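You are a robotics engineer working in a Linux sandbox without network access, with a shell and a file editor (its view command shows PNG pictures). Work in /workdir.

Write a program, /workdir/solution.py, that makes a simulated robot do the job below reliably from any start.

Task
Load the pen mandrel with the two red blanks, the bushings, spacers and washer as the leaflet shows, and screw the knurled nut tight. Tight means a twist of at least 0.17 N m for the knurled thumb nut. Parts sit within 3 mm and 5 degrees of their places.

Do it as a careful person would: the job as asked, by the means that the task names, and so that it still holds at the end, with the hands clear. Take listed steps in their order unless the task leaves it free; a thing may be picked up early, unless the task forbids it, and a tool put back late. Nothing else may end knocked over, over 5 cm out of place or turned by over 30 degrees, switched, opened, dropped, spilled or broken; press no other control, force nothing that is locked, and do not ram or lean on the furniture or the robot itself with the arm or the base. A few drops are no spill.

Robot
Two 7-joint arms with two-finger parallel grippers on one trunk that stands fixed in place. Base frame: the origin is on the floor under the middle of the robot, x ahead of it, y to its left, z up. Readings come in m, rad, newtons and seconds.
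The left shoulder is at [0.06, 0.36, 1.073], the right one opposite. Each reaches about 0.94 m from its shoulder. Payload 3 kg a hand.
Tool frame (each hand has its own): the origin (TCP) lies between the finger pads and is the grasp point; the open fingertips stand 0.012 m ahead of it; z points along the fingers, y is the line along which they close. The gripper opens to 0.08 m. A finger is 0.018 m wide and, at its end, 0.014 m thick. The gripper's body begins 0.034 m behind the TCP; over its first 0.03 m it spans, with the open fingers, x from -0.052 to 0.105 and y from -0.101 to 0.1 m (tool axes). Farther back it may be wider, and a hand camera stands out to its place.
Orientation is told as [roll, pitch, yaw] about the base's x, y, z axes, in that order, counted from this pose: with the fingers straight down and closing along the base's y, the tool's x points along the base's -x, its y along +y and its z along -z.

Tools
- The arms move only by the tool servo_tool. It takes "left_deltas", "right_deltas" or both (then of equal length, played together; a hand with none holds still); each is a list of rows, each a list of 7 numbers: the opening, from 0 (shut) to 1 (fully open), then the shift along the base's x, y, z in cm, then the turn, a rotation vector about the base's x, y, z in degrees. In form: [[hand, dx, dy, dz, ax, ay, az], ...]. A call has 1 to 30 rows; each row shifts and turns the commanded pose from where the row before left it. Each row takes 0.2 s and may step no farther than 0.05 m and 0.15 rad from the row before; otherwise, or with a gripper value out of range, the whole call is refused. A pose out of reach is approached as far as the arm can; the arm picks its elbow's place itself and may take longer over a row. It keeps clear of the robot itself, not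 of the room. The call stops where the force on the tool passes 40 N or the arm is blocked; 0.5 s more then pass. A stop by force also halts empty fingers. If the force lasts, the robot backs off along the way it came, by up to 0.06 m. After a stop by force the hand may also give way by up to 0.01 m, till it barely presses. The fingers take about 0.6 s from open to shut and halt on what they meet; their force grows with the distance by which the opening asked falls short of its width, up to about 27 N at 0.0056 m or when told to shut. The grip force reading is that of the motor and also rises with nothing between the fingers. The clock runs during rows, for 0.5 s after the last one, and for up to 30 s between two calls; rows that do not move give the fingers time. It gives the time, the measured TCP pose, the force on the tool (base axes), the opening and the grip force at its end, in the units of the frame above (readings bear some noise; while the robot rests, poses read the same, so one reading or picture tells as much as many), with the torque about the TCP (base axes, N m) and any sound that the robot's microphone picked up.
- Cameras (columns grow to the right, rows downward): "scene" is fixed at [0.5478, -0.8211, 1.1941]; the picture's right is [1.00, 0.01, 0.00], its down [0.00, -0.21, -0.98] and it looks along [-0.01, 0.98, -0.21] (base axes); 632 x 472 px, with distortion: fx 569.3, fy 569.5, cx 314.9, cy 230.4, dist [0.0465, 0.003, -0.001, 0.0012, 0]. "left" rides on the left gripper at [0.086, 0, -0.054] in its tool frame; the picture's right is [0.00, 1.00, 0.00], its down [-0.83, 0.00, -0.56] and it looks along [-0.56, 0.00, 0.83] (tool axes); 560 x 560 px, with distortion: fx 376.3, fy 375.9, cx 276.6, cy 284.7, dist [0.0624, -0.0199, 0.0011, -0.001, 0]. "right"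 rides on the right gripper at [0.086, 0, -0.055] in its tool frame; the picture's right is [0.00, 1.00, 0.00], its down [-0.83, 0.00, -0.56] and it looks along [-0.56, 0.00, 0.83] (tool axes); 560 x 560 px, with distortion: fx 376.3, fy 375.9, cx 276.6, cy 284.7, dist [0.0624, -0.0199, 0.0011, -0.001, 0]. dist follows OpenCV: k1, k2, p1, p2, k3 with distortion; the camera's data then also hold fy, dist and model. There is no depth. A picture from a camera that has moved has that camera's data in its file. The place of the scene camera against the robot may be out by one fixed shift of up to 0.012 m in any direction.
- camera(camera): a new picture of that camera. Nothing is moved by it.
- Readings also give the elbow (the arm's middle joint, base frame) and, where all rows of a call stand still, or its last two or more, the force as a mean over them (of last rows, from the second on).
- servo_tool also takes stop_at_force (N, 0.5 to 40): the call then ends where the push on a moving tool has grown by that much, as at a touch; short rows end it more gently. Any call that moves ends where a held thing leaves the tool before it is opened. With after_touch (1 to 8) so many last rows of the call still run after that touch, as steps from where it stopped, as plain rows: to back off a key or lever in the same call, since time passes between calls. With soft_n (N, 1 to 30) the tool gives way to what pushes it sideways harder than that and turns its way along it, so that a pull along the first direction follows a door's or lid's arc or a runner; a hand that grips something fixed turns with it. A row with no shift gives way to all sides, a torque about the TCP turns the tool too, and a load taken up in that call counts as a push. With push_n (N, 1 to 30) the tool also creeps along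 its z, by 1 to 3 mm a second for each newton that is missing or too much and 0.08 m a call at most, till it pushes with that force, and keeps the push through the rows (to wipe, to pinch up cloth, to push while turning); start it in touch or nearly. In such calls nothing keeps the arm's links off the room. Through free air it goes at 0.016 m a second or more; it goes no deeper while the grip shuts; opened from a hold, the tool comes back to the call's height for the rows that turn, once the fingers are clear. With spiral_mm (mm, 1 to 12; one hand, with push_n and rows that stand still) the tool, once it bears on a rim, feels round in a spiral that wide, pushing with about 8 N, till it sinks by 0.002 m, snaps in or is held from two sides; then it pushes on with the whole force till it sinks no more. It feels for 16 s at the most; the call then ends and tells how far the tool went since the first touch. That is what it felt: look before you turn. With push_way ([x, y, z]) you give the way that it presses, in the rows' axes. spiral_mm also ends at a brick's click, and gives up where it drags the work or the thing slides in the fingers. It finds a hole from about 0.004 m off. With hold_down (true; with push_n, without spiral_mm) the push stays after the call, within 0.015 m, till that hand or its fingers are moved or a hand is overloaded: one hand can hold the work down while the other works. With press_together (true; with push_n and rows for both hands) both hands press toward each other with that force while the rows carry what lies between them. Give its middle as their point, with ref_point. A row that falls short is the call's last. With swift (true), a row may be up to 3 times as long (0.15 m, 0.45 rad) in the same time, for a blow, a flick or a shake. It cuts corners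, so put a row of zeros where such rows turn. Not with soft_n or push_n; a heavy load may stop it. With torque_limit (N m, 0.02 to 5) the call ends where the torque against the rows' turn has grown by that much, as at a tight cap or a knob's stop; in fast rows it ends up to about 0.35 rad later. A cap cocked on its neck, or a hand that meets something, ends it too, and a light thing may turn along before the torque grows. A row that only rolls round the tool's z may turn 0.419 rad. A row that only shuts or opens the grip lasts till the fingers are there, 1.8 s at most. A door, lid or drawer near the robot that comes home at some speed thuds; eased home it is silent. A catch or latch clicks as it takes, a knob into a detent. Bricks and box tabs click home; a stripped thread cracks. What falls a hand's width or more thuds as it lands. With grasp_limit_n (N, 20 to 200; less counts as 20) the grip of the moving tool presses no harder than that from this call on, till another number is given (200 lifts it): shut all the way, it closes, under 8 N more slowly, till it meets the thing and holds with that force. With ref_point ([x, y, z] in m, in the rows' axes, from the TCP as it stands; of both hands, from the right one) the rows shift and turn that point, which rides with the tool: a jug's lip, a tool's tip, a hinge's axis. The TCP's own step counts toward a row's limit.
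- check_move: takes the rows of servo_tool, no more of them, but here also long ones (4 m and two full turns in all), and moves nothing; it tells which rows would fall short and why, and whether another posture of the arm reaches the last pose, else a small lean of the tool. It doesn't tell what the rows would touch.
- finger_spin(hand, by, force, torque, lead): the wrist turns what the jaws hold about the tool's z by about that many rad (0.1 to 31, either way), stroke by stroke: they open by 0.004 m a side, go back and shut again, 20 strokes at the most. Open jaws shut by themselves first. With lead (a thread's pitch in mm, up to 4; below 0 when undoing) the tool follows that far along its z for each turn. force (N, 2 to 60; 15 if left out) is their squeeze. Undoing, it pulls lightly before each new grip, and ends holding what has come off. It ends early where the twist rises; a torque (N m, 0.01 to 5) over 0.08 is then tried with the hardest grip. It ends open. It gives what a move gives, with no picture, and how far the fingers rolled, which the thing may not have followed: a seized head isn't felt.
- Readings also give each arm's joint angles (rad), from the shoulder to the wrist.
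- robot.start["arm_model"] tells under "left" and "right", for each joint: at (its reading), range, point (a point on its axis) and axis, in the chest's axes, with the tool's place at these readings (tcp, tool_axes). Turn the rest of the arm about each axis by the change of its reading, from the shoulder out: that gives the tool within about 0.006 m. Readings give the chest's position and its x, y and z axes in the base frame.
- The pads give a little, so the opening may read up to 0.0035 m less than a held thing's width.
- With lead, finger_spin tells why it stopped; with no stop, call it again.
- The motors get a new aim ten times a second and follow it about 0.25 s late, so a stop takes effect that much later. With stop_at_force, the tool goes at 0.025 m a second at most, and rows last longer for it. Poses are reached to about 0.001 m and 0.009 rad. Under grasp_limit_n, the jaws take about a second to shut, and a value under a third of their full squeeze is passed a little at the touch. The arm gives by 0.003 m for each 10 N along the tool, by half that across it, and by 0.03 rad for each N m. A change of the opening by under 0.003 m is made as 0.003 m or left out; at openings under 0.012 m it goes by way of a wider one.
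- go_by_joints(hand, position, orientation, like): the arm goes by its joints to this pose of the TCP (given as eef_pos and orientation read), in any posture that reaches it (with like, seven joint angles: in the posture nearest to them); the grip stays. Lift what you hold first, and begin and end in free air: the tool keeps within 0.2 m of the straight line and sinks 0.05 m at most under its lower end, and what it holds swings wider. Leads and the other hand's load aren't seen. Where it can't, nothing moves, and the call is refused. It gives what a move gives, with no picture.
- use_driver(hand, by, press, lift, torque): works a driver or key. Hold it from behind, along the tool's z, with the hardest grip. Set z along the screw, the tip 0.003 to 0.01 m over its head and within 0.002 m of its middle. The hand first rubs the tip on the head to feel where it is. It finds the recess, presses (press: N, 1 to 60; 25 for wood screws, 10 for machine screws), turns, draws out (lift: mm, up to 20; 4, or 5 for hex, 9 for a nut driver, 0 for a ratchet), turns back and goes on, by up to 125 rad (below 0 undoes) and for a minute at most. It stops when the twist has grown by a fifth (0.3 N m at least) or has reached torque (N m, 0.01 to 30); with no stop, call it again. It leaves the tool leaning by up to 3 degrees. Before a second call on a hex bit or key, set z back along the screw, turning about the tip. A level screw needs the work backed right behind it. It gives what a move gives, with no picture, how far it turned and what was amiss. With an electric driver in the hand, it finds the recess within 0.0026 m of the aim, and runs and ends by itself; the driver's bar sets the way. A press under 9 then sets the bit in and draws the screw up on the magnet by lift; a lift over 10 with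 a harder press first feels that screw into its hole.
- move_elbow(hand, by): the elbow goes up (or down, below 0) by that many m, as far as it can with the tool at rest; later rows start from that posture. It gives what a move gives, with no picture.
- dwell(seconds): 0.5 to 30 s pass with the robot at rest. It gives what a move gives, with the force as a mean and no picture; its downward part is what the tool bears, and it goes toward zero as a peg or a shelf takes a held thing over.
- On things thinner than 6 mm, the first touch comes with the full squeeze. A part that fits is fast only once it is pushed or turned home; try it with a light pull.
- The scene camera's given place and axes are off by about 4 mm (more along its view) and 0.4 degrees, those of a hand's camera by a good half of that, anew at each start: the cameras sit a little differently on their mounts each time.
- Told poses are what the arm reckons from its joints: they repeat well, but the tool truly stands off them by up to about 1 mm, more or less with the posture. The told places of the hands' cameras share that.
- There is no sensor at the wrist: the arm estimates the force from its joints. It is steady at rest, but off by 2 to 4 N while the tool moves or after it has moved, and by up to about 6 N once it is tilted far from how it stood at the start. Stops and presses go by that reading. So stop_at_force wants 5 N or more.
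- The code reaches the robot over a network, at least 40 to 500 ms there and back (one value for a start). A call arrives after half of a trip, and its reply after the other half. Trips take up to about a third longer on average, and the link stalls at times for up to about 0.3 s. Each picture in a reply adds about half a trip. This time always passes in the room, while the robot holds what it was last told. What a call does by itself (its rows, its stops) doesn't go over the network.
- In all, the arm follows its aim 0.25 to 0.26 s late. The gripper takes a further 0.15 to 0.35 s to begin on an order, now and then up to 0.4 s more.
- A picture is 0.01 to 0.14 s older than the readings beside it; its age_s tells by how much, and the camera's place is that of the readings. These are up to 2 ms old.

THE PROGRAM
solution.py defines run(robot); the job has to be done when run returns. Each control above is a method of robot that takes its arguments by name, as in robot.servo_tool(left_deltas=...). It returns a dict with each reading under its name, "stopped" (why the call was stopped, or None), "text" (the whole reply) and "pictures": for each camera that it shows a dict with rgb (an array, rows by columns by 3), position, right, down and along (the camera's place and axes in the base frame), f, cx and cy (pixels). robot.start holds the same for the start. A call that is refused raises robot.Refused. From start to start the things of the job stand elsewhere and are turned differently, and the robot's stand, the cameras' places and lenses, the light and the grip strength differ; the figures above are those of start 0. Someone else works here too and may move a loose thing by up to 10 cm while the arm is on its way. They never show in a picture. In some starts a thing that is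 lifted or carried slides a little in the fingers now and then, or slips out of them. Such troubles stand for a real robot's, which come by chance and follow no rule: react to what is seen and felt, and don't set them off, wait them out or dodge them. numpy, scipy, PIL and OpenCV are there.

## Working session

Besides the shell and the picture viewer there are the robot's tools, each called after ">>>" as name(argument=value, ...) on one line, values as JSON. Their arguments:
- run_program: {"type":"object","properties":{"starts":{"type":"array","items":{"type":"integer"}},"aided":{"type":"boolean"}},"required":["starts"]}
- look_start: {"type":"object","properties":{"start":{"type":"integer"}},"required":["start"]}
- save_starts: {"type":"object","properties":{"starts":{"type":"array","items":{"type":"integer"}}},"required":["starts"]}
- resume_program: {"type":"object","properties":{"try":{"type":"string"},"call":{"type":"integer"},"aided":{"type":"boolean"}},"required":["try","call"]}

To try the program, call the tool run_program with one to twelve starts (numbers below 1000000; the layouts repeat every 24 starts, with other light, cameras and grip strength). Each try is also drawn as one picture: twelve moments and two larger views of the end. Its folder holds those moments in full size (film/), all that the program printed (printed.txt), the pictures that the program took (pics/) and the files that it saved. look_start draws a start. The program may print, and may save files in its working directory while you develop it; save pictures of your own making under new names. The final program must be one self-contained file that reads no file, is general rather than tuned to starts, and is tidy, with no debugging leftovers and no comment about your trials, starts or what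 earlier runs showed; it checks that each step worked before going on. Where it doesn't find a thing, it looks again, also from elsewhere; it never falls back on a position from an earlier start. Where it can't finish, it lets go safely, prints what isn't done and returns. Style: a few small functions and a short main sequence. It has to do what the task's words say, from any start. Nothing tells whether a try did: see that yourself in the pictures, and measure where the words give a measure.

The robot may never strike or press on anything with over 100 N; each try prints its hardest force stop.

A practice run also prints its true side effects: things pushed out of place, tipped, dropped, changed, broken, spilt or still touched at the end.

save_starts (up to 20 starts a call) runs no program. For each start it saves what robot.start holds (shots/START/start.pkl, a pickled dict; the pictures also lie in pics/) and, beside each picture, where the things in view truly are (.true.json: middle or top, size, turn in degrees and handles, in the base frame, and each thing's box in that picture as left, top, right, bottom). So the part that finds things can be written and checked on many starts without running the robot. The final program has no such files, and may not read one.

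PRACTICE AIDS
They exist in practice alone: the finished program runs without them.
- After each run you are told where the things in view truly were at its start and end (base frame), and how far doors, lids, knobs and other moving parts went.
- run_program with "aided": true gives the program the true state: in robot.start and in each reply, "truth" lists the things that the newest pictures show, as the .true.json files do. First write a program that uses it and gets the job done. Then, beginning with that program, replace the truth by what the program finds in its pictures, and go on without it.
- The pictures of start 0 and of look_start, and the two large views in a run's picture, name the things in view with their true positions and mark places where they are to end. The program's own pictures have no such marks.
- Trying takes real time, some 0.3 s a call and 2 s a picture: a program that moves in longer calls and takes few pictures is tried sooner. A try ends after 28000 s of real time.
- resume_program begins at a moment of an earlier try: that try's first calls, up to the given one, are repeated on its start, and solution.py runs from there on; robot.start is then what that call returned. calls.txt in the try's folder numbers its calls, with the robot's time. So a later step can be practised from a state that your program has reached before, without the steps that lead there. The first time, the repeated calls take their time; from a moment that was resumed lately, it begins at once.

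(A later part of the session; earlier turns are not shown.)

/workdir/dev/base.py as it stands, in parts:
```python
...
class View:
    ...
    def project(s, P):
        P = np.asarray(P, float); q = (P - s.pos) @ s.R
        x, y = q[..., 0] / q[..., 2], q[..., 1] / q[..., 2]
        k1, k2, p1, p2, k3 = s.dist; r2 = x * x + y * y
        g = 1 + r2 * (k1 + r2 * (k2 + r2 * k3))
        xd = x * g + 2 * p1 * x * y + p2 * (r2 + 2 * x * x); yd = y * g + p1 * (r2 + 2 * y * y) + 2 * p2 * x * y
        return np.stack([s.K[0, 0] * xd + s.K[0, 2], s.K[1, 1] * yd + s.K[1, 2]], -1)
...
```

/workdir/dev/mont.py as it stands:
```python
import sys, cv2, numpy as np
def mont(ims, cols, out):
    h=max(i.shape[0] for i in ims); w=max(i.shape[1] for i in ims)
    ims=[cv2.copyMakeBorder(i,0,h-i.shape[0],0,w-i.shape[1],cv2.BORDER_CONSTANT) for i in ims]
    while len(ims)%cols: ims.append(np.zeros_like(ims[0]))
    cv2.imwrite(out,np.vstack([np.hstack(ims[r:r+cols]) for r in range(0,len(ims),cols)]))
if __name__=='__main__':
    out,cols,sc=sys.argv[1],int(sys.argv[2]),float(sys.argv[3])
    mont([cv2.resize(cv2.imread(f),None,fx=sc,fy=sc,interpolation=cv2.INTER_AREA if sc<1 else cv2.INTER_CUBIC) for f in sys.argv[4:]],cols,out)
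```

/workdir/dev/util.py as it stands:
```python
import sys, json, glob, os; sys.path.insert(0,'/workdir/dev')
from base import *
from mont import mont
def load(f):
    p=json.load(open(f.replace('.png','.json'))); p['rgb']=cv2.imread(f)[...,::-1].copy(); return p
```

>>> run_program(starts=[0,1,2,3,4,5,6,7,8,9,10,11], aided=true)

```text
start 0: the program ran to its end; ended at 33 s after 26 calls; force stops 0; side effects: none; picture: runs/006_start0/film.png
truly, at the start (base frame, m): black spacer middle [0.657, -0.04, 0.807], turned 26.0 degrees; steel bushing middle [0.482, 0.139, 0.806], turned -26.0 degrees; long drilled blank middle [0.392, 0.193, 0.826], turned -122.0 degrees; brass bushing middle [0.718, -0.157, 0.806], turned 40.0 degrees; short drilled blank middle [0.437, 0.201, 0.819], turned 40.0 degrees; steel bushing middle [0.483, 0.08, 0.806], turned -52.0 degrees; black spacer middle [0.704, -0.064, 0.807], turned -155.0 degrees; thick white washer middle [0.528, 0.116, 0.804], turned -89.0 degrees; knurled thumb nut middle [0.631, -0.075, 0.808], turned -71.0 degrees
truly, at the end (base frame, m): black spacer middle [0.657, -0.04, 0.807], turned 26.0 degrees; steel bushing middle [0.482, 0.139, 0.806], turned -26.0 degrees; long drilled blank middle [0.392, 0.193, 0.826], turned -122.0 degrees; brass bushing middle [0.718, -0.157, 0.806], turned 40.0 degrees; short drilled blank middle [0.437, 0.201, 0.819], turned 40.0 degrees; steel bushing middle [0.483, 0.08, 0.806], turned -52.0 degrees; black spacer middle [0.704, -0.064, 0.807], turned -155.0 degrees; thick white washer middle [0.528, 0.116, 0.804], turned -89.0 degrees; knurled thumb nut middle [0.631, -0.075, 0.808], turned -71.0 degrees

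start 1: the program ran to its end; ended at 37 s after 26 calls; force stops 0; side effects: none; picture: runs/006_start1/film.png
truly, at the start (base frame, m): black spacer middle [0.487, 0.032, 0.807], turned 89.0 degrees; steel bushing middle [0.4, 0.169, 0.806], turned -15.0 degrees; long drilled blank middle [0.507, 0.294, 0.826], turned -46.0 degrees; brass bushing middle [0.434, 0.259, 0.806], turned -65.0 degrees; short drilled blank middle [0.431, 0.128, 0.819], turned -159.0 degrees; steel bushing middle [0.298, 0.283, 0.806], turned 149.0 degrees; black spacer middle [0.624, 0.037, 0.807], turned -80.0 degrees; thick white washer middle [0.592, 0.019, 0.804], turned 22.0 degrees; knurled thumb nut middle [0.739, -0.178, 0.808], turned 135.0 degrees
truly, at the end (base frame, m): black spacer middle [0.487, 0.032, 0.807], turned 89.0 degrees; steel bushing middle [0.4, 0.169, 0.806], turned -15.0 degrees; long drilled blank middle [0.507, 0.294, 0.826], turned -46.0 degrees; brass bushing middle [0.434, 0.259, 0.806], turned -65.0 degrees; short drilled blank middle [0.431, 0.128, 0.819], turned -159.0 degrees; steel bushing middle [0.298, 0.283, 0.806], turned 149.0 degrees; black spacer middle [0.624, 0.037, 0.807], turned -80.0 degrees; thick white washer middle [0.592, 0.019, 0.804], turned 22.0 degrees; knurled thumb nut middle [0.739, -0.178, 0.808], turned 135.0 degrees
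truly, parts that move: start button slides from 0 (shut) to 4 (open) mm: -0 at the start, -0 to -0 on the way, -0 at the end; stop button slides from 0 (shut) to 4 (open) mm: -0 at the start, -0 to -0 on the way, -0 at the end; direction switch turns from 0 (shut) to 80 (open) degrees: 0 at the start, 0 to 0 on the way, 0 at the end

start 2: the program ran to its end; ended at 30 s after 26 calls; force stops 0; side effects: none; picture: runs/006_start2/film.png
truly, at the start (base frame, m): black spacer middle [0.667, -0.019, 0.807], turned 100.0 degrees; steel bushing middle [0.5, 0.079, 0.806], turned 109.0 degrees; long drilled blank middle [0.521, 0.159, 0.826], turned 95.0 degrees; brass bushing middle [0.821, -0.172, 0.806], turned -173.0 degrees; short drilled blank middle [0.682, -0.08, 0.819], turned 28.0 degrees; steel bushing middle [0.43, 0.112, 0.806], turned 75.0 degrees; black spacer middle [0.783, -0.144, 0.807], turned -29.0 degrees; thick white washer middle [0.744, -0.063, 0.804], turned -143.0 degrees; knurled thumb nut middle [0.543, -0.014, 0.808], turned -107.0 degrees; mandrel leaflet middle [0.775, 0.126, 0.923], turned -42.0 degrees
truly, at the end (base frame, m): black spacer middle [0.667, -0.019, 0.807], turned 100.0 degrees; steel bushing middle [0.5, 0.079, 0.806], turned 109.0 degrees; long drilled blank middle [0.521, 0.159, 0.826], turned 95.0 degrees; brass bushing middle [0.821, -0.172, 0.806], turned -173.0 degrees; short drilled blank middle [0.682, -0.08, 0.819], turned 28.0 degrees; steel bushing middle [0.43, 0.112, 0.806], turned 75.0 degrees; black spacer middle [0.783, -0.144, 0.807], turned -29.0 degrees; thick white washer middle [0.744, -0.063, 0.804], turned -143.0 degrees; knurled thumb nut middle [0.543,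 -0.014, 0.808], turned -107.0 degrees

start 3: the program ran to its end; ended at 35 s after 26 calls; force stops 0; side effects: none; picture: runs/006_start3/film.png
truly, at the start (base frame, m): black spacer middle [0.774, -0.212, 0.807], turned 30.0 degrees; steel bushing middle [0.682, 0.255, 0.806], turned 84.0 degrees; long drilled blank middle [0.685, 0.199, 0.826], turned 144.0 degrees; brass bushing middle [0.764, -0.151, 0.806], turned 68.0 degrees; short drilled blank middle [0.741, -0.003, 0.819], turned 75.0 degrees; steel bushing middle [0.697, 0.005, 0.806], turned 129.0 degrees; black spacer middle [0.736, 0.209, 0.807], turned 94.0 degrees; thick white washer middle [0.683, 0.043, 0.804], turned 136.0 degrees; knurled thumb nut middle [0.719, -0.198, 0.808], turned 90.0 degrees
truly, at the end (base frame, m): black spacer middle [0.774, -0.212, 0.807], turned 30.0 degrees; steel bushing middle [0.682, 0.255, 0.806], turned 84.0 degrees; long drilled blank middle [0.685, 0.199, 0.826], turned 144.0 degrees; brass bushing middle [0.764, -0.151, 0.806], turned 68.0 degrees; short drilled blank middle [0.741, -0.003, 0.819], turned 75.0 degrees; steel bushing middle [0.697, 0.005, 0.806], turned 129.0 degrees; black spacer middle [0.736, 0.209, 0.807], turned 94.0 degrees; thick white washer middle [0.683, 0.043, 0.804], turned 136.0 degrees; knurled thumb nut middle [0.719, -0.198, 0.808], turned 90.0 degrees; long hex key middle [0.63, -0.35, 0.803], turned -91.0 degrees; start button middle [0.743, -0.52, 0.886], slid to -0.0 (shut 0.0, open 0.004)
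truly, parts that move: start button slides from 0 (shut) to 4 (open) mm: -0 at the start, -0 to -0 on the way, -0 at the end; stop button slides from 0 (shut) to 4 (open) mm: -0 at the start, -0 to -0 on the way, -0 at the end; direction switch turns from 0 (shut) to 80 (open) degrees: 0 at the start, 0 to 0 on the way, 0 at the end

start 4: the program ran to its end; ended at 30 s after 26 calls; force stops 0; side effects: none; picture: runs/006_start4/film.png
truly, at the start (base frame, m): black spacer middle [0.851, -0.101, 0.807], turned 38.0 degrees; steel bushing middle [0.48, 0.165, 0.806], turned -136.0 degrees; long drilled blank middle [0.458, 0.236, 0.826], turned 166.0 degrees; brass bushing middle [0.526, 0.051, 0.806], turned -6.0 degrees; short drilled blank middle [0.585, 0.112, 0.819], turned -90.0 degrees; steel bushing middle [0.618, -0.003, 0.806], turned 130.0 degrees; black spacer middle [0.638, -0.04, 0.807], turned -88.0 degrees; thick white washer middle [0.583, 0.022, 0.804], turned -24.0 degrees; knurled thumb nut middle [0.772, -0.04, 0.808], turned -46.0 degrees
truly, at the end (base frame, m): black spacer middle [0.851, -0.101, 0.807], turned 38.0 degrees; steel bushing middle [0.48, 0.165, 0.806], turned -136.0 degrees; long drilled blank middle [0.458, 0.236, 0.826], turned 166.0 degrees; brass bushing middle [0.526, 0.051, 0.806], turned -6.0 degrees; short drilled blank middle [0.585, 0.112, 0.819], turned -90.0 degrees; steel bushing middle [0.618, -0.003, 0.806], turned 130.0 degrees; black spacer middle [0.638, -0.04, 0.807], turned -88.0 degrees; thick white washer middle [0.583, 0.022, 0.804], turned -24.0 degrees; knurled thumb nut middle [0.772, -0.04, 0.808], turned -46.0 degrees

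start 5: the program ran to its end; ended at 35 s after 26 calls; force stops 0; side effects: none; picture: runs/006_start5/film.png
truly, at the start (base frame, m): black spacer middle [0.701, -0.026, 0.807], turned 24.0 degrees; steel bushing middle [0.528, -0.009, 0.806], turned 142.0 degrees; long drilled blank middle [0.573, -0.046, 0.826], turned 117.0 degrees; brass bushing middle [0.654, -0.062, 0.806], turned -130.0 degrees; short drilled blank middle [0.477, 0.176, 0.819], turned -30.0 degrees; steel bushing middle [0.477, 0.106, 0.806], turned -100.0 degrees; black spacer middle [0.659, 0.014, 0.807], turned -120.0 degrees; thick white washer middle [0.789, -0.113, 0.804], turned -4.0 degrees; knurled thumb nut middle [0.717, -0.07, 0.808], turned 54.0 degrees
truly, at the end (base frame, m): black spacer middle [0.701, -0.026, 0.807], turned 24.0 degrees; steel bushing middle [0.528, -0.009, 0.806], turned 142.0 degrees; long drilled blank middle [0.573, -0.046, 0.826], turned 117.0 degrees; brass bushing middle [0.654, -0.062, 0.806], turned -130.0 degrees; short drilled blank middle [0.477, 0.176, 0.819], turned -30.0 degrees; steel bushing middle [0.477, 0.106, 0.806], turned -100.0 degrees; black spacer middle [0.659, 0.014, 0.807], turned -120.0 degrees; thick white washer middle [0.789, -0.113, 0.804], turned -4.0 degrees; knurled thumb nut middle [0.717, -0.07, 0.808], turned 54.0 degrees
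truly, parts that move: start button slides from 0 (shut) to 4 (open) mm: -0 at the start, -0 to -0 on the way, -0 at the end

start 6: the program ran to its end; ended at 34 s after 26 calls; force stops 0; side effects: none; picture: runs/006_start6/film.png
truly, at the start (base frame, m): black spacer middle [0.806, -0.267, 0.807], turned -76.0 degrees; steel bushing middle [0.584, 0.26, 0.806], turned -174.0 degrees; long drilled blank middle [0.574, 0.087, 0.826], turned 10.0 degrees; brass bushing middle [0.751, -0.134, 0.806], turned -138.0 degrees; short drilled blank middle [0.448, 0.129, 0.819], turned -172.0 degrees; steel bushing middle [0.521, 0.066, 0.806], turned 43.0 degrees; black spacer middle [0.802, -0.102, 0.807], turned 40.0 degrees; thick white washer middle [0.74, -0.19, 0.804], turned 13.0 degrees; knurled thumb nut middle [0.65, -0.126, 0.808], turned -52.0 degrees
truly, at the end (base frame, m): black spacer middle [0.806, -0.267, 0.807], turned -76.0 degrees; steel bushing middle [0.584, 0.26, 0.806], turned -174.0 degrees; long drilled blank middle [0.574, 0.087, 0.826], turned 10.0 degrees; brass bushing middle [0.751, -0.134, 0.806], turned -138.0 degrees; short drilled blank middle [0.448, 0.129, 0.819], turned -172.0 degrees; steel bushing middle [0.521, 0.066, 0.806], turned 43.0 degrees; black spacer middle [0.802, -0.102, 0.807], turned 40.0 degrees; thick white washer middle [0.74, -0.19, 0.804], turned 13.0 degrees; knurled thumb nut middle [0.65, -0.126, 0.808], turned -52.0 degrees

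start 7: the program ran to its end; ended at 31 s after 26 calls; force stops 0; side effects: none; picture: runs/006_start7/film.png
truly, at the start (base frame, m): black spacer middle [0.634, 0.031, 0.807], turned -104.0 degrees; steel bushing middle [0.532, -0.016, 0.806], turned 79.0 degrees; long drilled blank middle [0.485, 0.043, 0.826], turned -99.0 degrees; brass bushing middle [0.436, 0.15, 0.806], turned -31.0 degrees; short drilled blank middle [0.421, 0.359, 0.819], turned -143.0 degrees; steel bushing middle [0.465, 0.166, 0.806], turned 133.0 degrees; black spacer middle [0.626, -0.053, 0.807], turned -80.0 degrees; thick white washer middle [0.414, 0.198, 0.804], turned 96.0 degrees; knurled thumb nut middle [0.586, 0.025, 0.808], turned -129.0 degrees; mandrel leaflet middle [0.74, 0.134, 0.923], turned -43.0 degrees
truly, at the end (base frame, m): black spacer middle [0.634, 0.031, 0.807], turned -104.0 degrees; steel bushing middle [0.532, -0.016, 0.806], turned 79.0 degrees; long drilled blank middle [0.485, 0.043, 0.826], turned -99.0 degrees; brass bushing middle [0.436, 0.15, 0.806], turned -31.0 degrees; short drilled blank middle [0.421, 0.359, 0.819], turned -143.0 degrees; steel bushing middle [0.465, 0.166, 0.806], turned 133.0 degrees; black spacer middle [0.626, -0.053, 0.807], turned -80.0 degrees; thick white washer middle [0.414, 0.198, 0.804], turned 96.0 degrees; knurled thumb nut middle [0.586, 0.025, 0.808], turned -129.0 degrees
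truly, parts that move: start button slides from 0 (shut) to 4 (open) mm: -0 at the start, -0 to -0 on the way, -0 at the end; stop button slides from 0 (shut) to 4 (open) mm: -0 at the start, -0 to -0 on the way, -0 at the end; direction switch turns from 0 (shut) to 80 (open) degrees: 0 at the start, 0 to 0 on the way, 0 at the end

start 8: the program ran to its end; ended at 31 s after 26 calls; force stops 0; side effects: none; picture: runs/006_start8/film.png
truly, at the start (base frame, m): black spacer middle [0.68, -0.031, 0.807], turned 18.0 degrees; steel bushing middle [0.566, 0.052, 0.806], turned 113.0 degrees; long drilled blank middle [0.521, 0.218, 0.826], turned -170.0 degrees; brass bushing middle [0.728, -0.084, 0.806], turned -149.0 degrees; short drilled blank middle [0.506, 0.128, 0.819], turned -139.0 degrees; steel bushing middle [0.435, 0.158, 0.806], turned -83.0 degrees; black spacer middle [0.73, -0.019, 0.807], turned -24.0 degrees; thick white washer middle [0.792, -0.056, 0.804], turned -158.0 degrees; knurled thumb nut middle [0.82, -0.219, 0.808], turned 53.0 degrees
truly, at the end (base frame, m): black spacer middle [0.68, -0.031, 0.807], turned 18.0 degrees; steel bushing middle [0.566, 0.052, 0.806], turned 113.0 degrees; long drilled blank middle [0.521, 0.218, 0.826], turned -170.0 degrees; brass bushing middle [0.728, -0.084, 0.806], turned -149.0 degrees; short drilled blank middle [0.506, 0.128, 0.819], turned -139.0 degrees; steel bushing middle [0.435, 0.158, 0.806], turned -83.0 degrees; black spacer middle [0.73, -0.019, 0.807], turned -24.0 degrees; thick white washer middle [0.792, -0.056, 0.804], turned -158.0 degrees; knurled thumb nut middle [0.82, -0.219, 0.808], turned 53.0 degrees

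start 9: the program ran to its end; ended at 29 s after 26 calls; force stops 0; side effects: none; picture: runs/006_start9/film.png
truly, at the start (base frame, m): black spacer middle [0.715, -0.221, 0.807], turned -123.0 degrees; steel bushing middle [0.374, 0.248, 0.806], turned 47.0 degrees; long drilled blank middle [0.37, 0.186, 0.826], turned -79.0 degrees; brass bushing middle [0.666, -0.175, 0.806], turned 49.0 degrees; short drilled blank middle [0.423, 0.133, 0.819], turned 81.0 degrees; steel bushing middle [0.432, 0.29, 0.806], turned 42.0 degrees; black spacer middle [0.454, -0.009, 0.807], turned 81.0 degrees; thick white washer middle [0.421, 0.056, 0.804], turned 62.0 degrees; knurled thumb nut middle [0.678, -0.116, 0.808], turned 142.0 degrees; mandrel leaflet middle [0.742, 0.105, 0.923], turned -44.0 degrees
truly, at the end (base frame, m): black spacer middle [0.715, -0.221, 0.807], turned -123.0 degrees; steel bushing middle [0.374, 0.248, 0.806], turned 47.0 degrees; long drilled blank middle [0.37, 0.186, 0.826], turned -79.0 degrees; brass bushing middle [0.666, -0.175, 0.806], turned 49.0 degrees; short drilled blank middle [0.423, 0.133, 0.819], turned 81.0 degrees; steel bushing middle [0.432, 0.29, 0.806], turned 42.0 degrees; black spacer middle [0.454, -0.009, 0.807], turned 81.0 degrees; thick white washer middle [0.421, 0.056, 0.804], turned 62.0 degrees; knurled thumb nut middle [0.678, -0.116, 0.808], turned 142.0 degrees
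truly, parts that move: start button slides from 0 (shut) to 4 (open) mm: -0 at the start, -0 to -0 on the way, -0 at the end; stop button slides from 0 (shut) to 4 (open) mm: -0 at the start, -0 to -0 on the way, -0 at the end

start 10: the program ran to its end; ended at 38 s after 26 calls; force stops 0; side effects: none; picture: runs/006_start10/film.png
truly, at the start (base frame, m): black spacer middle [0.655, -0.225, 0.807], turned -162.0 degrees; steel bushing middle [0.517, -0.14, 0.806], turned 135.0 degrees; long drilled blank middle [0.504, -0.027, 0.826], turned -85.0 degrees; brass bushing middle [0.738, -0.229, 0.806], turned 73.0 degrees; short drilled blank middle [0.572, -0.18, 0.819], turned -176.0 degrees; steel bushing middle [0.377, 0.09, 0.806], turned -101.0 degrees; black spacer middle [0.836, -0.273, 0.807], turned 53.0 degrees; thick white washer middle [0.451, -0.067, 0.804], turned 57.0 degrees; knurled thumb nut middle [0.675, -0.161, 0.808], turned -32.0 degrees
truly, at the end (base frame, m): black spacer middle [0.655, -0.225, 0.807], turned -162.0 degrees; steel bushing middle [0.517, -0.14, 0.806], turned 135.0 degrees; long drilled blank middle [0.504, -0.027, 0.826], turned -85.0 degrees; brass bushing middle [0.738, -0.229, 0.806], turned 73.0 degrees; short drilled blank middle [0.572, -0.18, 0.819], turned -176.0 degrees; steel bushing middle [0.377, 0.09, 0.806], turned -101.0 degrees; black spacer middle [0.836, -0.273, 0.807], turned 53.0 degrees; thick white washer middle [0.451, -0.067, 0.804], turned 57.0 degrees; knurled thumb nut middle [0.675, -0.161, 0.808], turned -32.0 degrees

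start 11: the program ran to its end; ended at 34 s after 26 calls; force stops 0; side effects: none; picture: runs/006_start11/film.png
truly, at the start (base frame, m): black spacer middle [0.839, -0.105, 0.807], turned 87.0 degrees; steel bushing middle [0.786, -0.033, 0.806], turned 140.0 degrees; long drilled blank middle [0.553, 0.224, 0.826], turned 55.0 degrees; brass bushing middle [0.545, 0.152, 0.806], turned -47.0 degrees; short drilled blank middle [0.532, 0.259, 0.819], turned -46.0 degrees; steel bushing middle [0.605, 0.295, 0.806], turned 100.0 degrees; black spacer middle [0.755, -0.062, 0.807], turned 141.0 degrees; thick white washer middle [0.718, -0.026, 0.804], turned -22.0 degrees; knurled thumb nut middle [0.577, 0.122, 0.808], turned 11.0 degrees
truly, at the end (base frame, m): black spacer middle [0.839, -0.105, 0.807], turned 87.0 degrees; steel bushing middle [0.786, -0.033, 0.806], turned 140.0 degrees; long drilled blank middle [0.553, 0.224, 0.826], turned 55.0 degrees; brass bushing middle [0.545, 0.152, 0.806], turned -47.0 degrees; short drilled blank middle [0.532, 0.259, 0.819], turned -46.0 degrees; steel bushing middle [0.605, 0.295, 0.806], turned 100.0 degrees; black spacer middle [0.755, -0.062, 0.807], turned 141.0 degrees; thick white washer middle [0.718, -0.026, 0.804], turned -22.0 degrees; knurled thumb nut middle [0.577, 0.122, 0.808], turned 11.0 degrees
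```

```bash
cd /workdir; cat >> dev/util.py <<'EOF'
def survey(i):
    s=pickle.load(open(f'/workdir/shots/{i}/start.pkl','rb'))
    log=pickle.load(open(f'/workdir/runs/006_start{i}/log.pkl','rb'))
    return s,log
EOF
python3 - <<'EOF'
import sys; sys.path.insert(0,'dev')
from util import *
import warnings; warnings.simplefilter('ignore')
out=[]
for i in (0,3,6,7,10,11):
    s,log=survey(i)
    X,Y=np.meshgrid(np.arange(1.1,0.2,-.002),np.arange(.6,-.6,-.002),indexing='ij')
    P=np.stack([X,Y,0*X+.805],-1); st=[]
    for l in log:
        v=View(l[4]); uv=v.project(P).astype(np.float32); q=(P-v.pos)@v.R
        im=cv2.remap(v.rgb,uv[...,0],uv[...,1],cv2.INTER_LINEAR).astype(np.float32)
        ok=(uv[...,0]>0)&(uv[...,0]<559)&(uv[...,1]>3)&(uv[...,1]<385)&(np.hypot(q[...,0],q[...,1])<1.2*q[...,2])
        im[~ok]=np.nan; st.append(im)
    out.append(np.nan_to_num(np.nanmedian(st,0)).astype(np.uint8)[...,::-1])
mont(out,3,'tmp/m.png')
EOF
```

```text
(no output)
```

View /workdir/tmp/m.png

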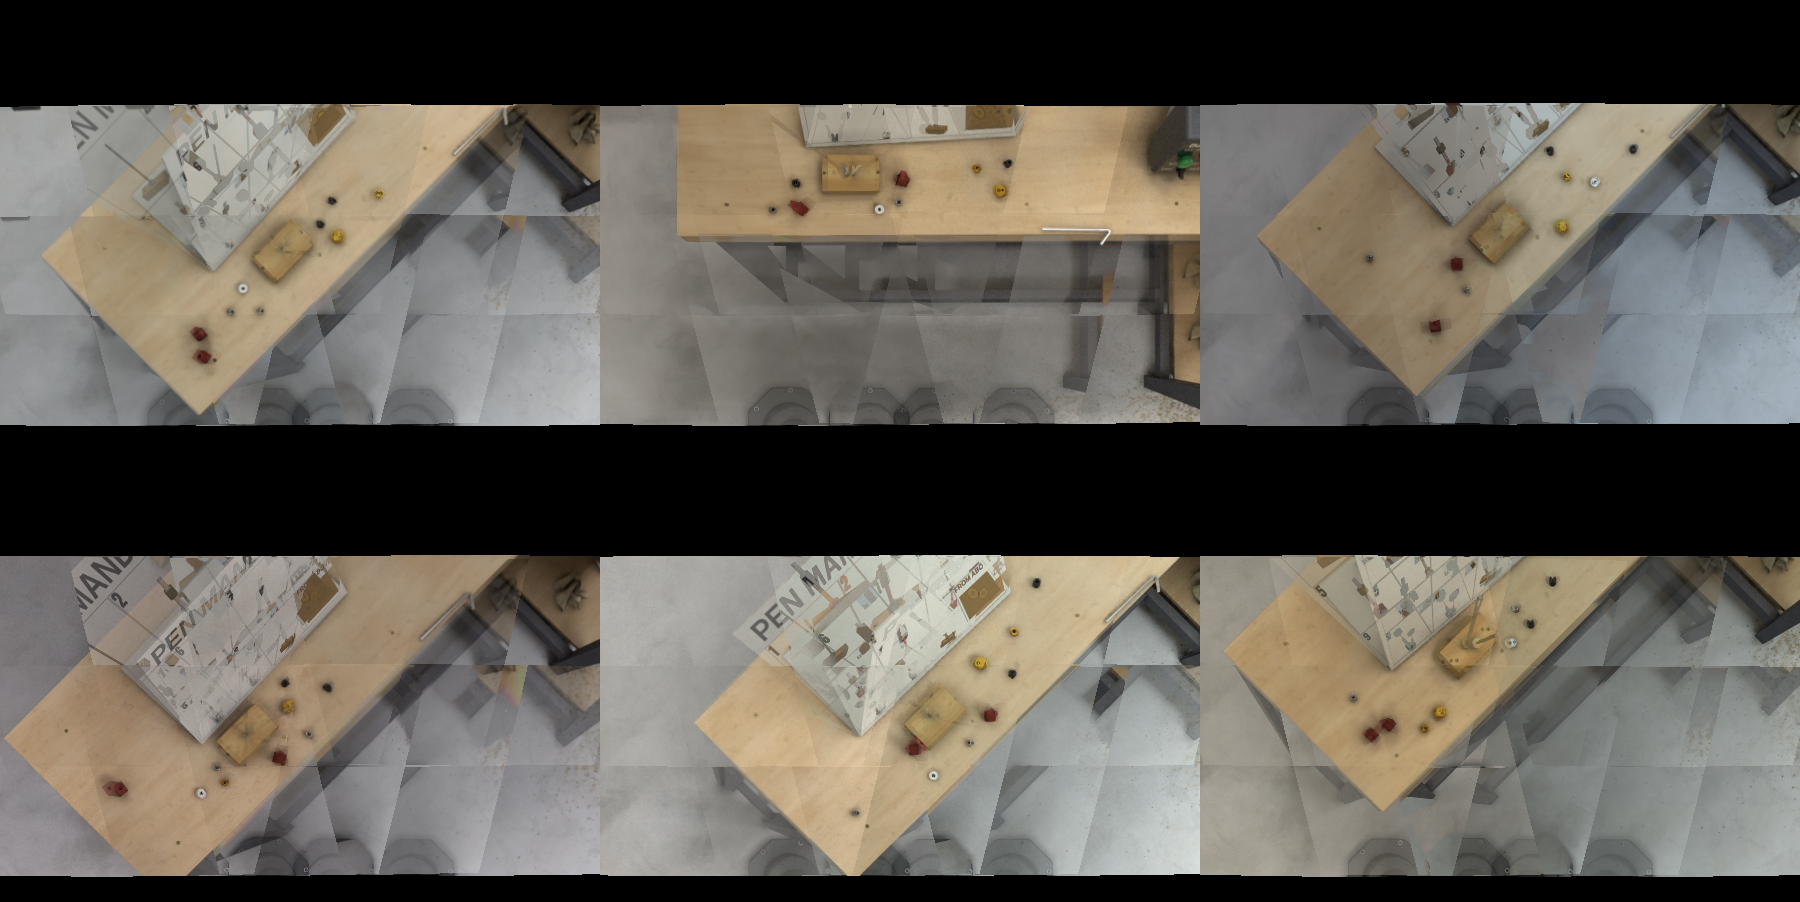

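```bash
cd /workdir; python3 - <<'EOF'
import sys; sys.path.insert(0,'dev')
from util import *
rng=np.random.default_rng(0)
from collections import defaultdict
C=defaultdict(list); F=defaultdict(list)
a=np.linspace(0,2*np.pi,24,endpoint=False); ring=np.c_[np.cos(a),np.sin(a),0*a]
def samp(v,P):
    uv=v.project(P).astype(np.float32); return cv2.remap(v.rgb.astype(np.float32),uv[None,:,0],uv[None,:,1],cv2.INTER_LINEAR)[0]
knots={0:[(.592,-.038),(.38,.172),(.804,-.25)],3:[(.692,.348),(.692,-.258)],6:[(.644,.362)],7:[(.54,.468),(.316,.244),(.734,-.184)],10:[(.35,.066),(.77,-.354)],11:[(.714,.374),(.49,.206)]}
for i in range(12):
    s,log=survey(i)
    T=json.load(open(f'shots/{i}/pics/000_scene.true.json'))['things']+[dict(name='knot',centre=[*k,.8],size=[.008,.008,0],foot_top_z=[.8,.8]) for k in knots.get(i,[])]
    for l in log:
        v=View(l[4])
        for t in T:
            if 'leaf' in t['name'] or 'key' in t['name'] or 'button' in t['name']: continue
            u,w=v.project(t['centre']).round().astype(int)
            if 20<u<540 and 20<w<370:
                C[t['name']].append(cv2.resize(v.rgb[w-18:w+18,u-18:u+18,::-1],None,fx=2.2,fy=2.2,interpolation=cv2.INTER_CUBIC))
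ims=[]
for k in sorted(C):
    n=48 if k in('steel bushing',) else 24
    idx=np.sort(rng.choice(len(C[k]),n,replace=len(C[k])<n)); ims+=[C[k][j] for j in idx]
mont(ims,24,'tmp/m.png')
EOF
```

```text
(no output)
```

View /workdir/tmp/m.png

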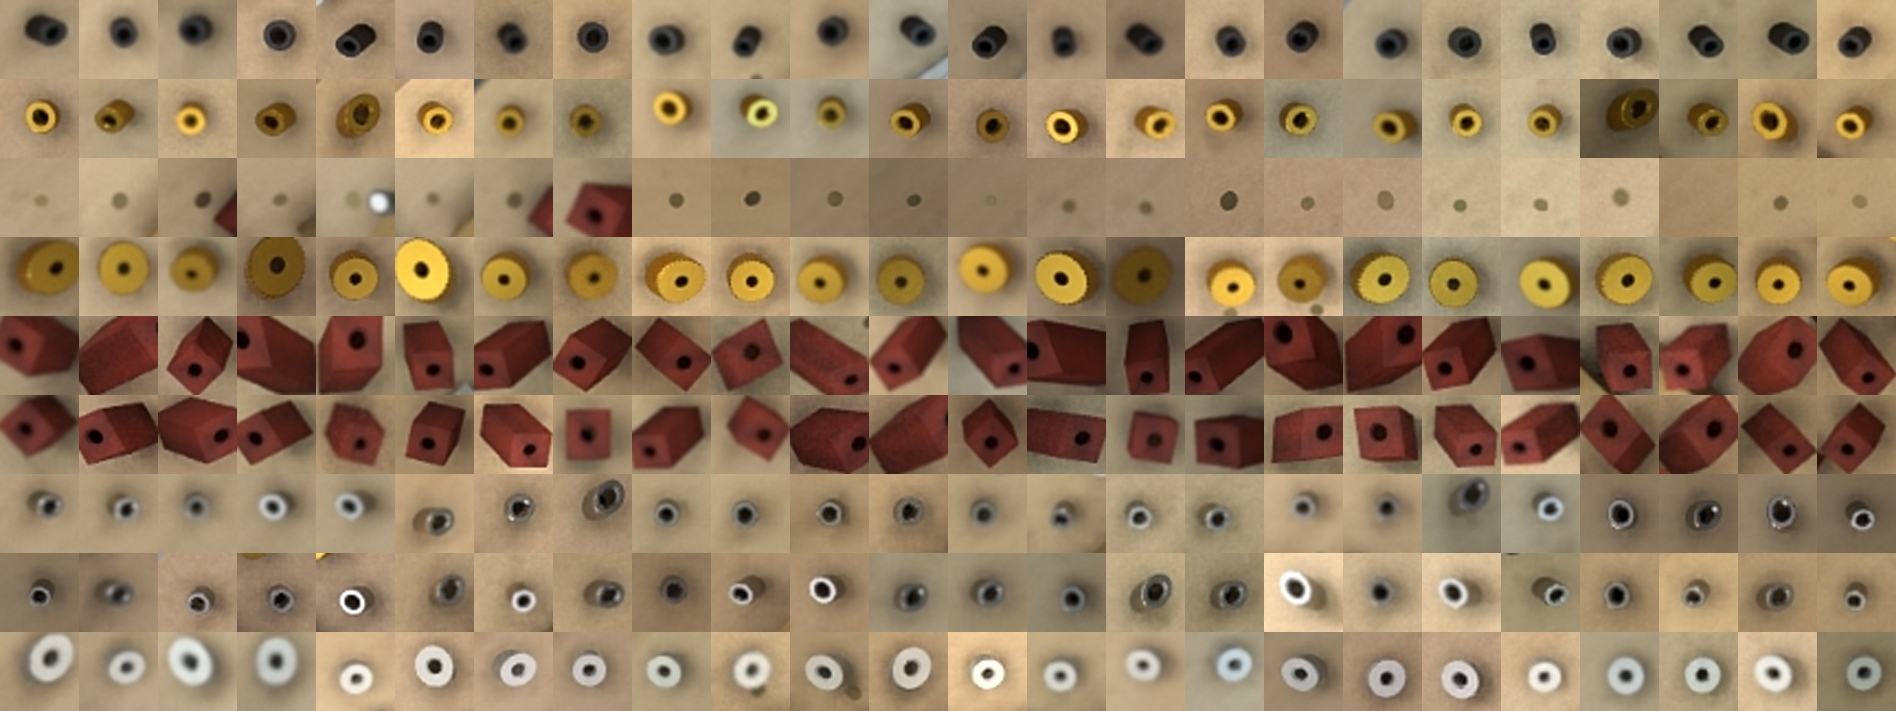

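```bash
cd /workdir; cat > dev/p1.py <<'EOF'
"""Load the pen mandrel in the leaflet's order and screw the thumb nut tight."""
import itertools
from collections import namedtuple
from functools import cached_property

import cv2
import numpy as np
from scipy.spatial.transform import Rotation

Kind = namedtuple("Kind", "name colour width length")
SPACER = Kind("black spacer", "grey", 0.013, 0.014)
STEEL = Kind("steel bushing", "grey", 0.012, 0.012)
WASHER = Kind("white washer", "grey", 0.017, 0.009)
BRASS = Kind("brass bushing", "brass", 0.014, 0.012)
NUT = Kind("thumb nut", "brass", 0.024, 0.016)
LONG = Kind("long blank", "red", 0.020, 0.052)
SHORT = Kind("short blank", "red", 0.020, 0.038)
ORDER = [SPACER, STEEL, LONG, BRASS, SHORT, STEEL, SPACER, WASHER, NUT]

BENCH = 0.80                     # height of the bench top
COLLAR = BENCH + 0.040           # where the first part comes to rest
TIP = BENCH + 0.216              # top of the shaft
BLOCK = (0.064, 0.100, 0.028)    # the mandrel's wooden foot: depth, width, height
LEAFLET = (0.179, 0.420, 0.241)  # the leaflet's leaning face: depth, width, height
UP = np.array([0.0, 0.0, 1.0])

CELL = 0.002                     # top-down maps of all that the arms can reach
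GRID = np.stack(np.meshgrid(np.arange(0.1, 1.1, CELL), np.arange(-0.65, 0.65, CELL), indexing="ij"), -1)


# ---------------------------------------------------------------- geometry

def turn(axis, angle):
    """Rotation matrices about a base axis, for one angle or an array of them."""
    angle = np.asarray(angle, float)
    return Rotation.from_euler(axis, angle.reshape(-1, 1)).as_matrix().reshape(angle.shape + (3, 3))


def placed(points, origin, yaw):
    """A model's points, set at each of n origins and yaws."""
    flat = points.reshape(-1, 3) @ turn("z", yaw).transpose(0, 2, 1) + origin[:, None]
    return flat.reshape((len(origin),) + points.shape)


def at_height(xy, z):
    return np.concatenate([xy[..., :2], np.full(xy.shape[:-1] + (1,), z)], -1)


def segments(corners, pieces=1):
    """A chain of corners, cut into short segments (n, 2, 3)."""
    corners = np.asarray(corners, float)
    chains = np.linspace(corners[:-1], corners[1:], pieces + 1, axis=1)
    return np.stack([chains[:, :-1], chains[:, 1:]], 2).reshape(-1, 2, 3)


def lattice(*ranges):
    return np.array(list(itertools.product(*ranges)), float)


def best_of(score, tries):
    scores = np.concatenate([score(tries[i:i + 1000]) for i in range(0, len(tries), 1000)])
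    return tries[scores.argmax()], scores.max()


def climb(score, start, steps, halvings=4):
    """Pattern search for the nearest peak of a score that rates many tries at once."""
    pattern = lattice(*[(0, -1, 1) if step else (0,) for step in steps]) * steps
    for _ in range(60):
        best, value = best_of(score, start + pattern)
        if np.array_equal(best, start):
            pattern, halvings = pattern / 2, halvings - 1
            if halvings < 0:
                break
        start = best
    return best, value


def ramp(value, low, high):
    return np.clip((value - low) / (high - low), 0, 1)


# ---------------------------------------------------------------- pictures

def sample(image, uv):
    """Bilinear samples of an image; NaN outside it."""
    flat = uv.reshape(-1, uv.shape[-2], 2).astype(np.float32)
    values = cv2.remap(image, flat, None, cv2.INTER_LINEAR, borderValue=(np.nan,) * 4)
    return values.reshape(uv.shape[:-1] + image.shape[2:])


class View:
    """An undistorted picture with its camera's pose; shift (camera axes) corrects the told place."""

    def __init__(self, picture, shift=(0, 0, 0)):
        self.lens = np.array([[picture["f"], 0, picture["cx"]],
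                              [0, picture.get("fy", picture["f"]), picture["cy"]], [0, 0, 1]])
        left, _, right = np.linalg.svd(np.array([picture[k] for k in ("right", "down", "along")]).T)
        self.axes = left @ right
        self.position = picture["position"] + self.axes @ shift
        maps = cv2.initUndistortRectifyMap(self.lens, np.array(picture.get("dist", np.zeros(5))), None,
                                           self.lens, picture["rgb"].shape[1::-1], cv2.CV_32FC1)
        self.rgb = cv2.remap(picture["rgb"], *maps, cv2.INTER_CUBIC, borderMode=cv2.BORDER_REPLICATE)
        self.blurred = {}

    def project(self, points):
        local = (points - self.position) @ (self.axes @ self.lens.T)
        return local[..., :2] / np.maximum(local[..., 2:], 1e-6)

    def smooth(self, blur):
        if blur not in self.blurred:
            self.blurred[blur] = cv2.GaussianBlur(self.rgb.astype(np.float32) / 255, (0, 0), blur)
        return self.blurred[blur]

    def steps(self, edges, blur):
        """The change of colour across each projected segment."""
        ends = self.project(edges)
        middle, along = ends.mean(-2), ends[..., 1, :] - ends[..., 0, :]
        across = along[..., ::-1] * (blur, -blur) / (np.linalg.norm(along, axis=-1, keepdims=True) + 1e-9)
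        image = self.smooth(blur)
        return np.nan_to_num(sample(image, middle + across) - sample(image, middle - across))

    def contrast(self, edges, blur):
        return np.sqrt(np.linalg.norm(self.steps(edges, blur), axis=-1))

    def from_above(self, image, z):
        """One of this view's images laid on the level plane at height z, cell by cell of GRID."""
        plane = np.array([[0, CELL, GRID[0, 0, 0]], [CELL, 0, GRID[0, 0, 1]], [0, 0, z]])
        plane[:, 2] -= self.position
        flat = cv2.warpPerspective(image, self.lens @ self.axes.T @ plane, GRID.shape[1::-1],
                                   flags=cv2.INTER_LINEAR | cv2.WARP_INVERSE_MAP, borderValue=(np.nan,) * 4)
        flat[GRID @ self.axes[:2, 2] + z * self.axes[2, 2] < self.position @ self.axes[:, 2]] = np.nan
        return flat


def pad_outline(opening):
    """The two dark finger pads' outlines as the hand's camera sees them, in the tool frame."""
    near, far, top, end = 0.00845, -0.00845, -0.0070, 0.0085
    pad = np.concatenate([segments([(near, 0.0005, end), (near, 0.0094, end), (near, 0.0094, top)], 8),
                          segments([(near, 0.008, top), (far, 0.008, top), (far, 0.0005, top)], 8)])
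    pad[..., 1] += opening / 2
    return np.concatenate([pad, (pad * (1, -1, 1))[:, ::-1]])


def camera_shift(shots):
    """How far a hand camera sits off its told place, from where it sees its own finger pads."""
    def score(blur):
        return lambda shifts: sum(
            np.tanh(6 * view.steps(pads - (shifts @ view.axes.T)[:, None, None], blur).mean(-1)).mean(-1)
            for view, pads in shots) / len(shots)
    across = np.arange(-0.008, 0.0081, 0.001)
    shift, _ = best_of(score(3), lattice(across, across * 1.25, across[::2] * 1.5))
    shift, _ = climb(score(3), shift, [0.0005] * 3, 1)
    return climb(score(1), shift, [0.0002] * 3)
EOF
python3 - <<'EOF'
import sys,time; sys.path.insert(0,'dev')
import util as U
from p1 import *
ims=[];S=[]
for i in range(12):
    s,log=U.survey(i)
    for side in ('right','left'):
        t=time.time()
        shots=[(View(l[4]),pad_outline(l[3])@l[2].T+l[1]) for l in log if l[0]==side]
        sh,val=camera_shift(shots); S.append(shots[0][0].axes@sh@[l for l in log if l[0]==side][0][2])
        each=np.array([camera_shift([x])[0] for x in shots])
        print(i,side,(sh*1000).round(2),round(val,2),(each.std(0)*1000).round(2),round(time.time()-t,1))
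        v,p=shots[0]; im=cv2.resize(v.rgb[...,::-1],None,fx=3,fy=3,interpolation=cv2.INTER_CUBIC)
        for u in v.project(p-v.axes@sh).mean(1): cv2.circle(im,tuple((u*3+1).round().astype(int)),1,(0,255,0),-1)
        if i<2: ims+=[im[1120:1560,60:450],im[1120:1560,1230:1620]]
print(np.mean(S,0)*1000,np.std(S,0)*1000)
U.mont(ims,4,'tmp/m.png')
EOF
```

```text
0 right [-2.07  3.24  1.34] 0.63 [0.08 0.1  0.24] 0.4
0 left [ 1.08  4.36 -2.68] 0.77 [0.08 0.09 0.2 ] 0.4
1 right [-2.01  1.61 -3.04] 0.72 [0.19 0.18 0.1 ] 0.4
1 left [-1.1   1.78  4.72] 0.87 [0.06 0.1  0.12] 0.4
2 right [0.73 2.54 3.36] 0.73 [0.13 0.21 0.2 ] 0.4
2 left [ 3.05  2.18 -2.05] 0.72 [0.09 0.23 0.21] 0.4
3 right [1.79 0.46 1.64] 0.68 [0.16 0.22 0.17] 0.4
3 left [-1.38  1.89 -1.2 ] 0.75 [0.3  0.1  0.13] 0.4
4 right [0.39 2.12 0.21] 0.77 [0.15 0.1  0.18] 0.4
4 left [ 1.05  1.48 -0.35] 0.77 [0.14 0.2  0.02] 0.4
5 right [ 2.45  0.25 -1.  ] 0.74 [0.07 0.03 0.12] 0.4
5 left [-1.11  3.61  3.06] 0.65 [0.08 0.07 0.09] 0.4
6 right [-1.24  3.1   3.01] 0.58 [0.18 0.1  0.18] 0.4
6 left [-0.68  1.15  1.58] 0.68 [0.2  0.1  0.15] 0.4
7 right [ 2.87 -0.8   0.89] 0.62 [0.16 0.23 0.2 ] 0.4
7 left [-0.89 -0.99  1.4 ] 0.77 [0.12 0.16 0.13] 0.4
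8 right [-0.68  0.79  4.5 ] 0.68 [0.1  0.15 0.16] 0.4
8 left [-0.21  1.28  0.6 ] 0.76 [0.11 0.1  0.12] 0.4
9 right [ 2.29  0.15 -0.41] 0.63 [0.12 0.11 0.08] 0.4
9 left [-3.26  0.64 -5.71] 0.69 [0.14 0.17 0.18] 0.4
10 right [-1.9  -0.28 -2.5 ] 0.82 [0.11 0.18 0.1 ] 0.4
10 left [ 0.63  1.2  -2.46] 0.78 [0.13 0.17 0.16] 0.4
11 right [-0.76  0.65  5.3 ] 0.56 [0.19 0.17 0.19] 0.4
11 left [-0.3  -0.2  -0.14] 0.8 [0.03 0.13 0.11] 0.4
[-1.34430133 -0.05287755 -0.40764406] [1.95374364 1.66041238 2.30072083]
```

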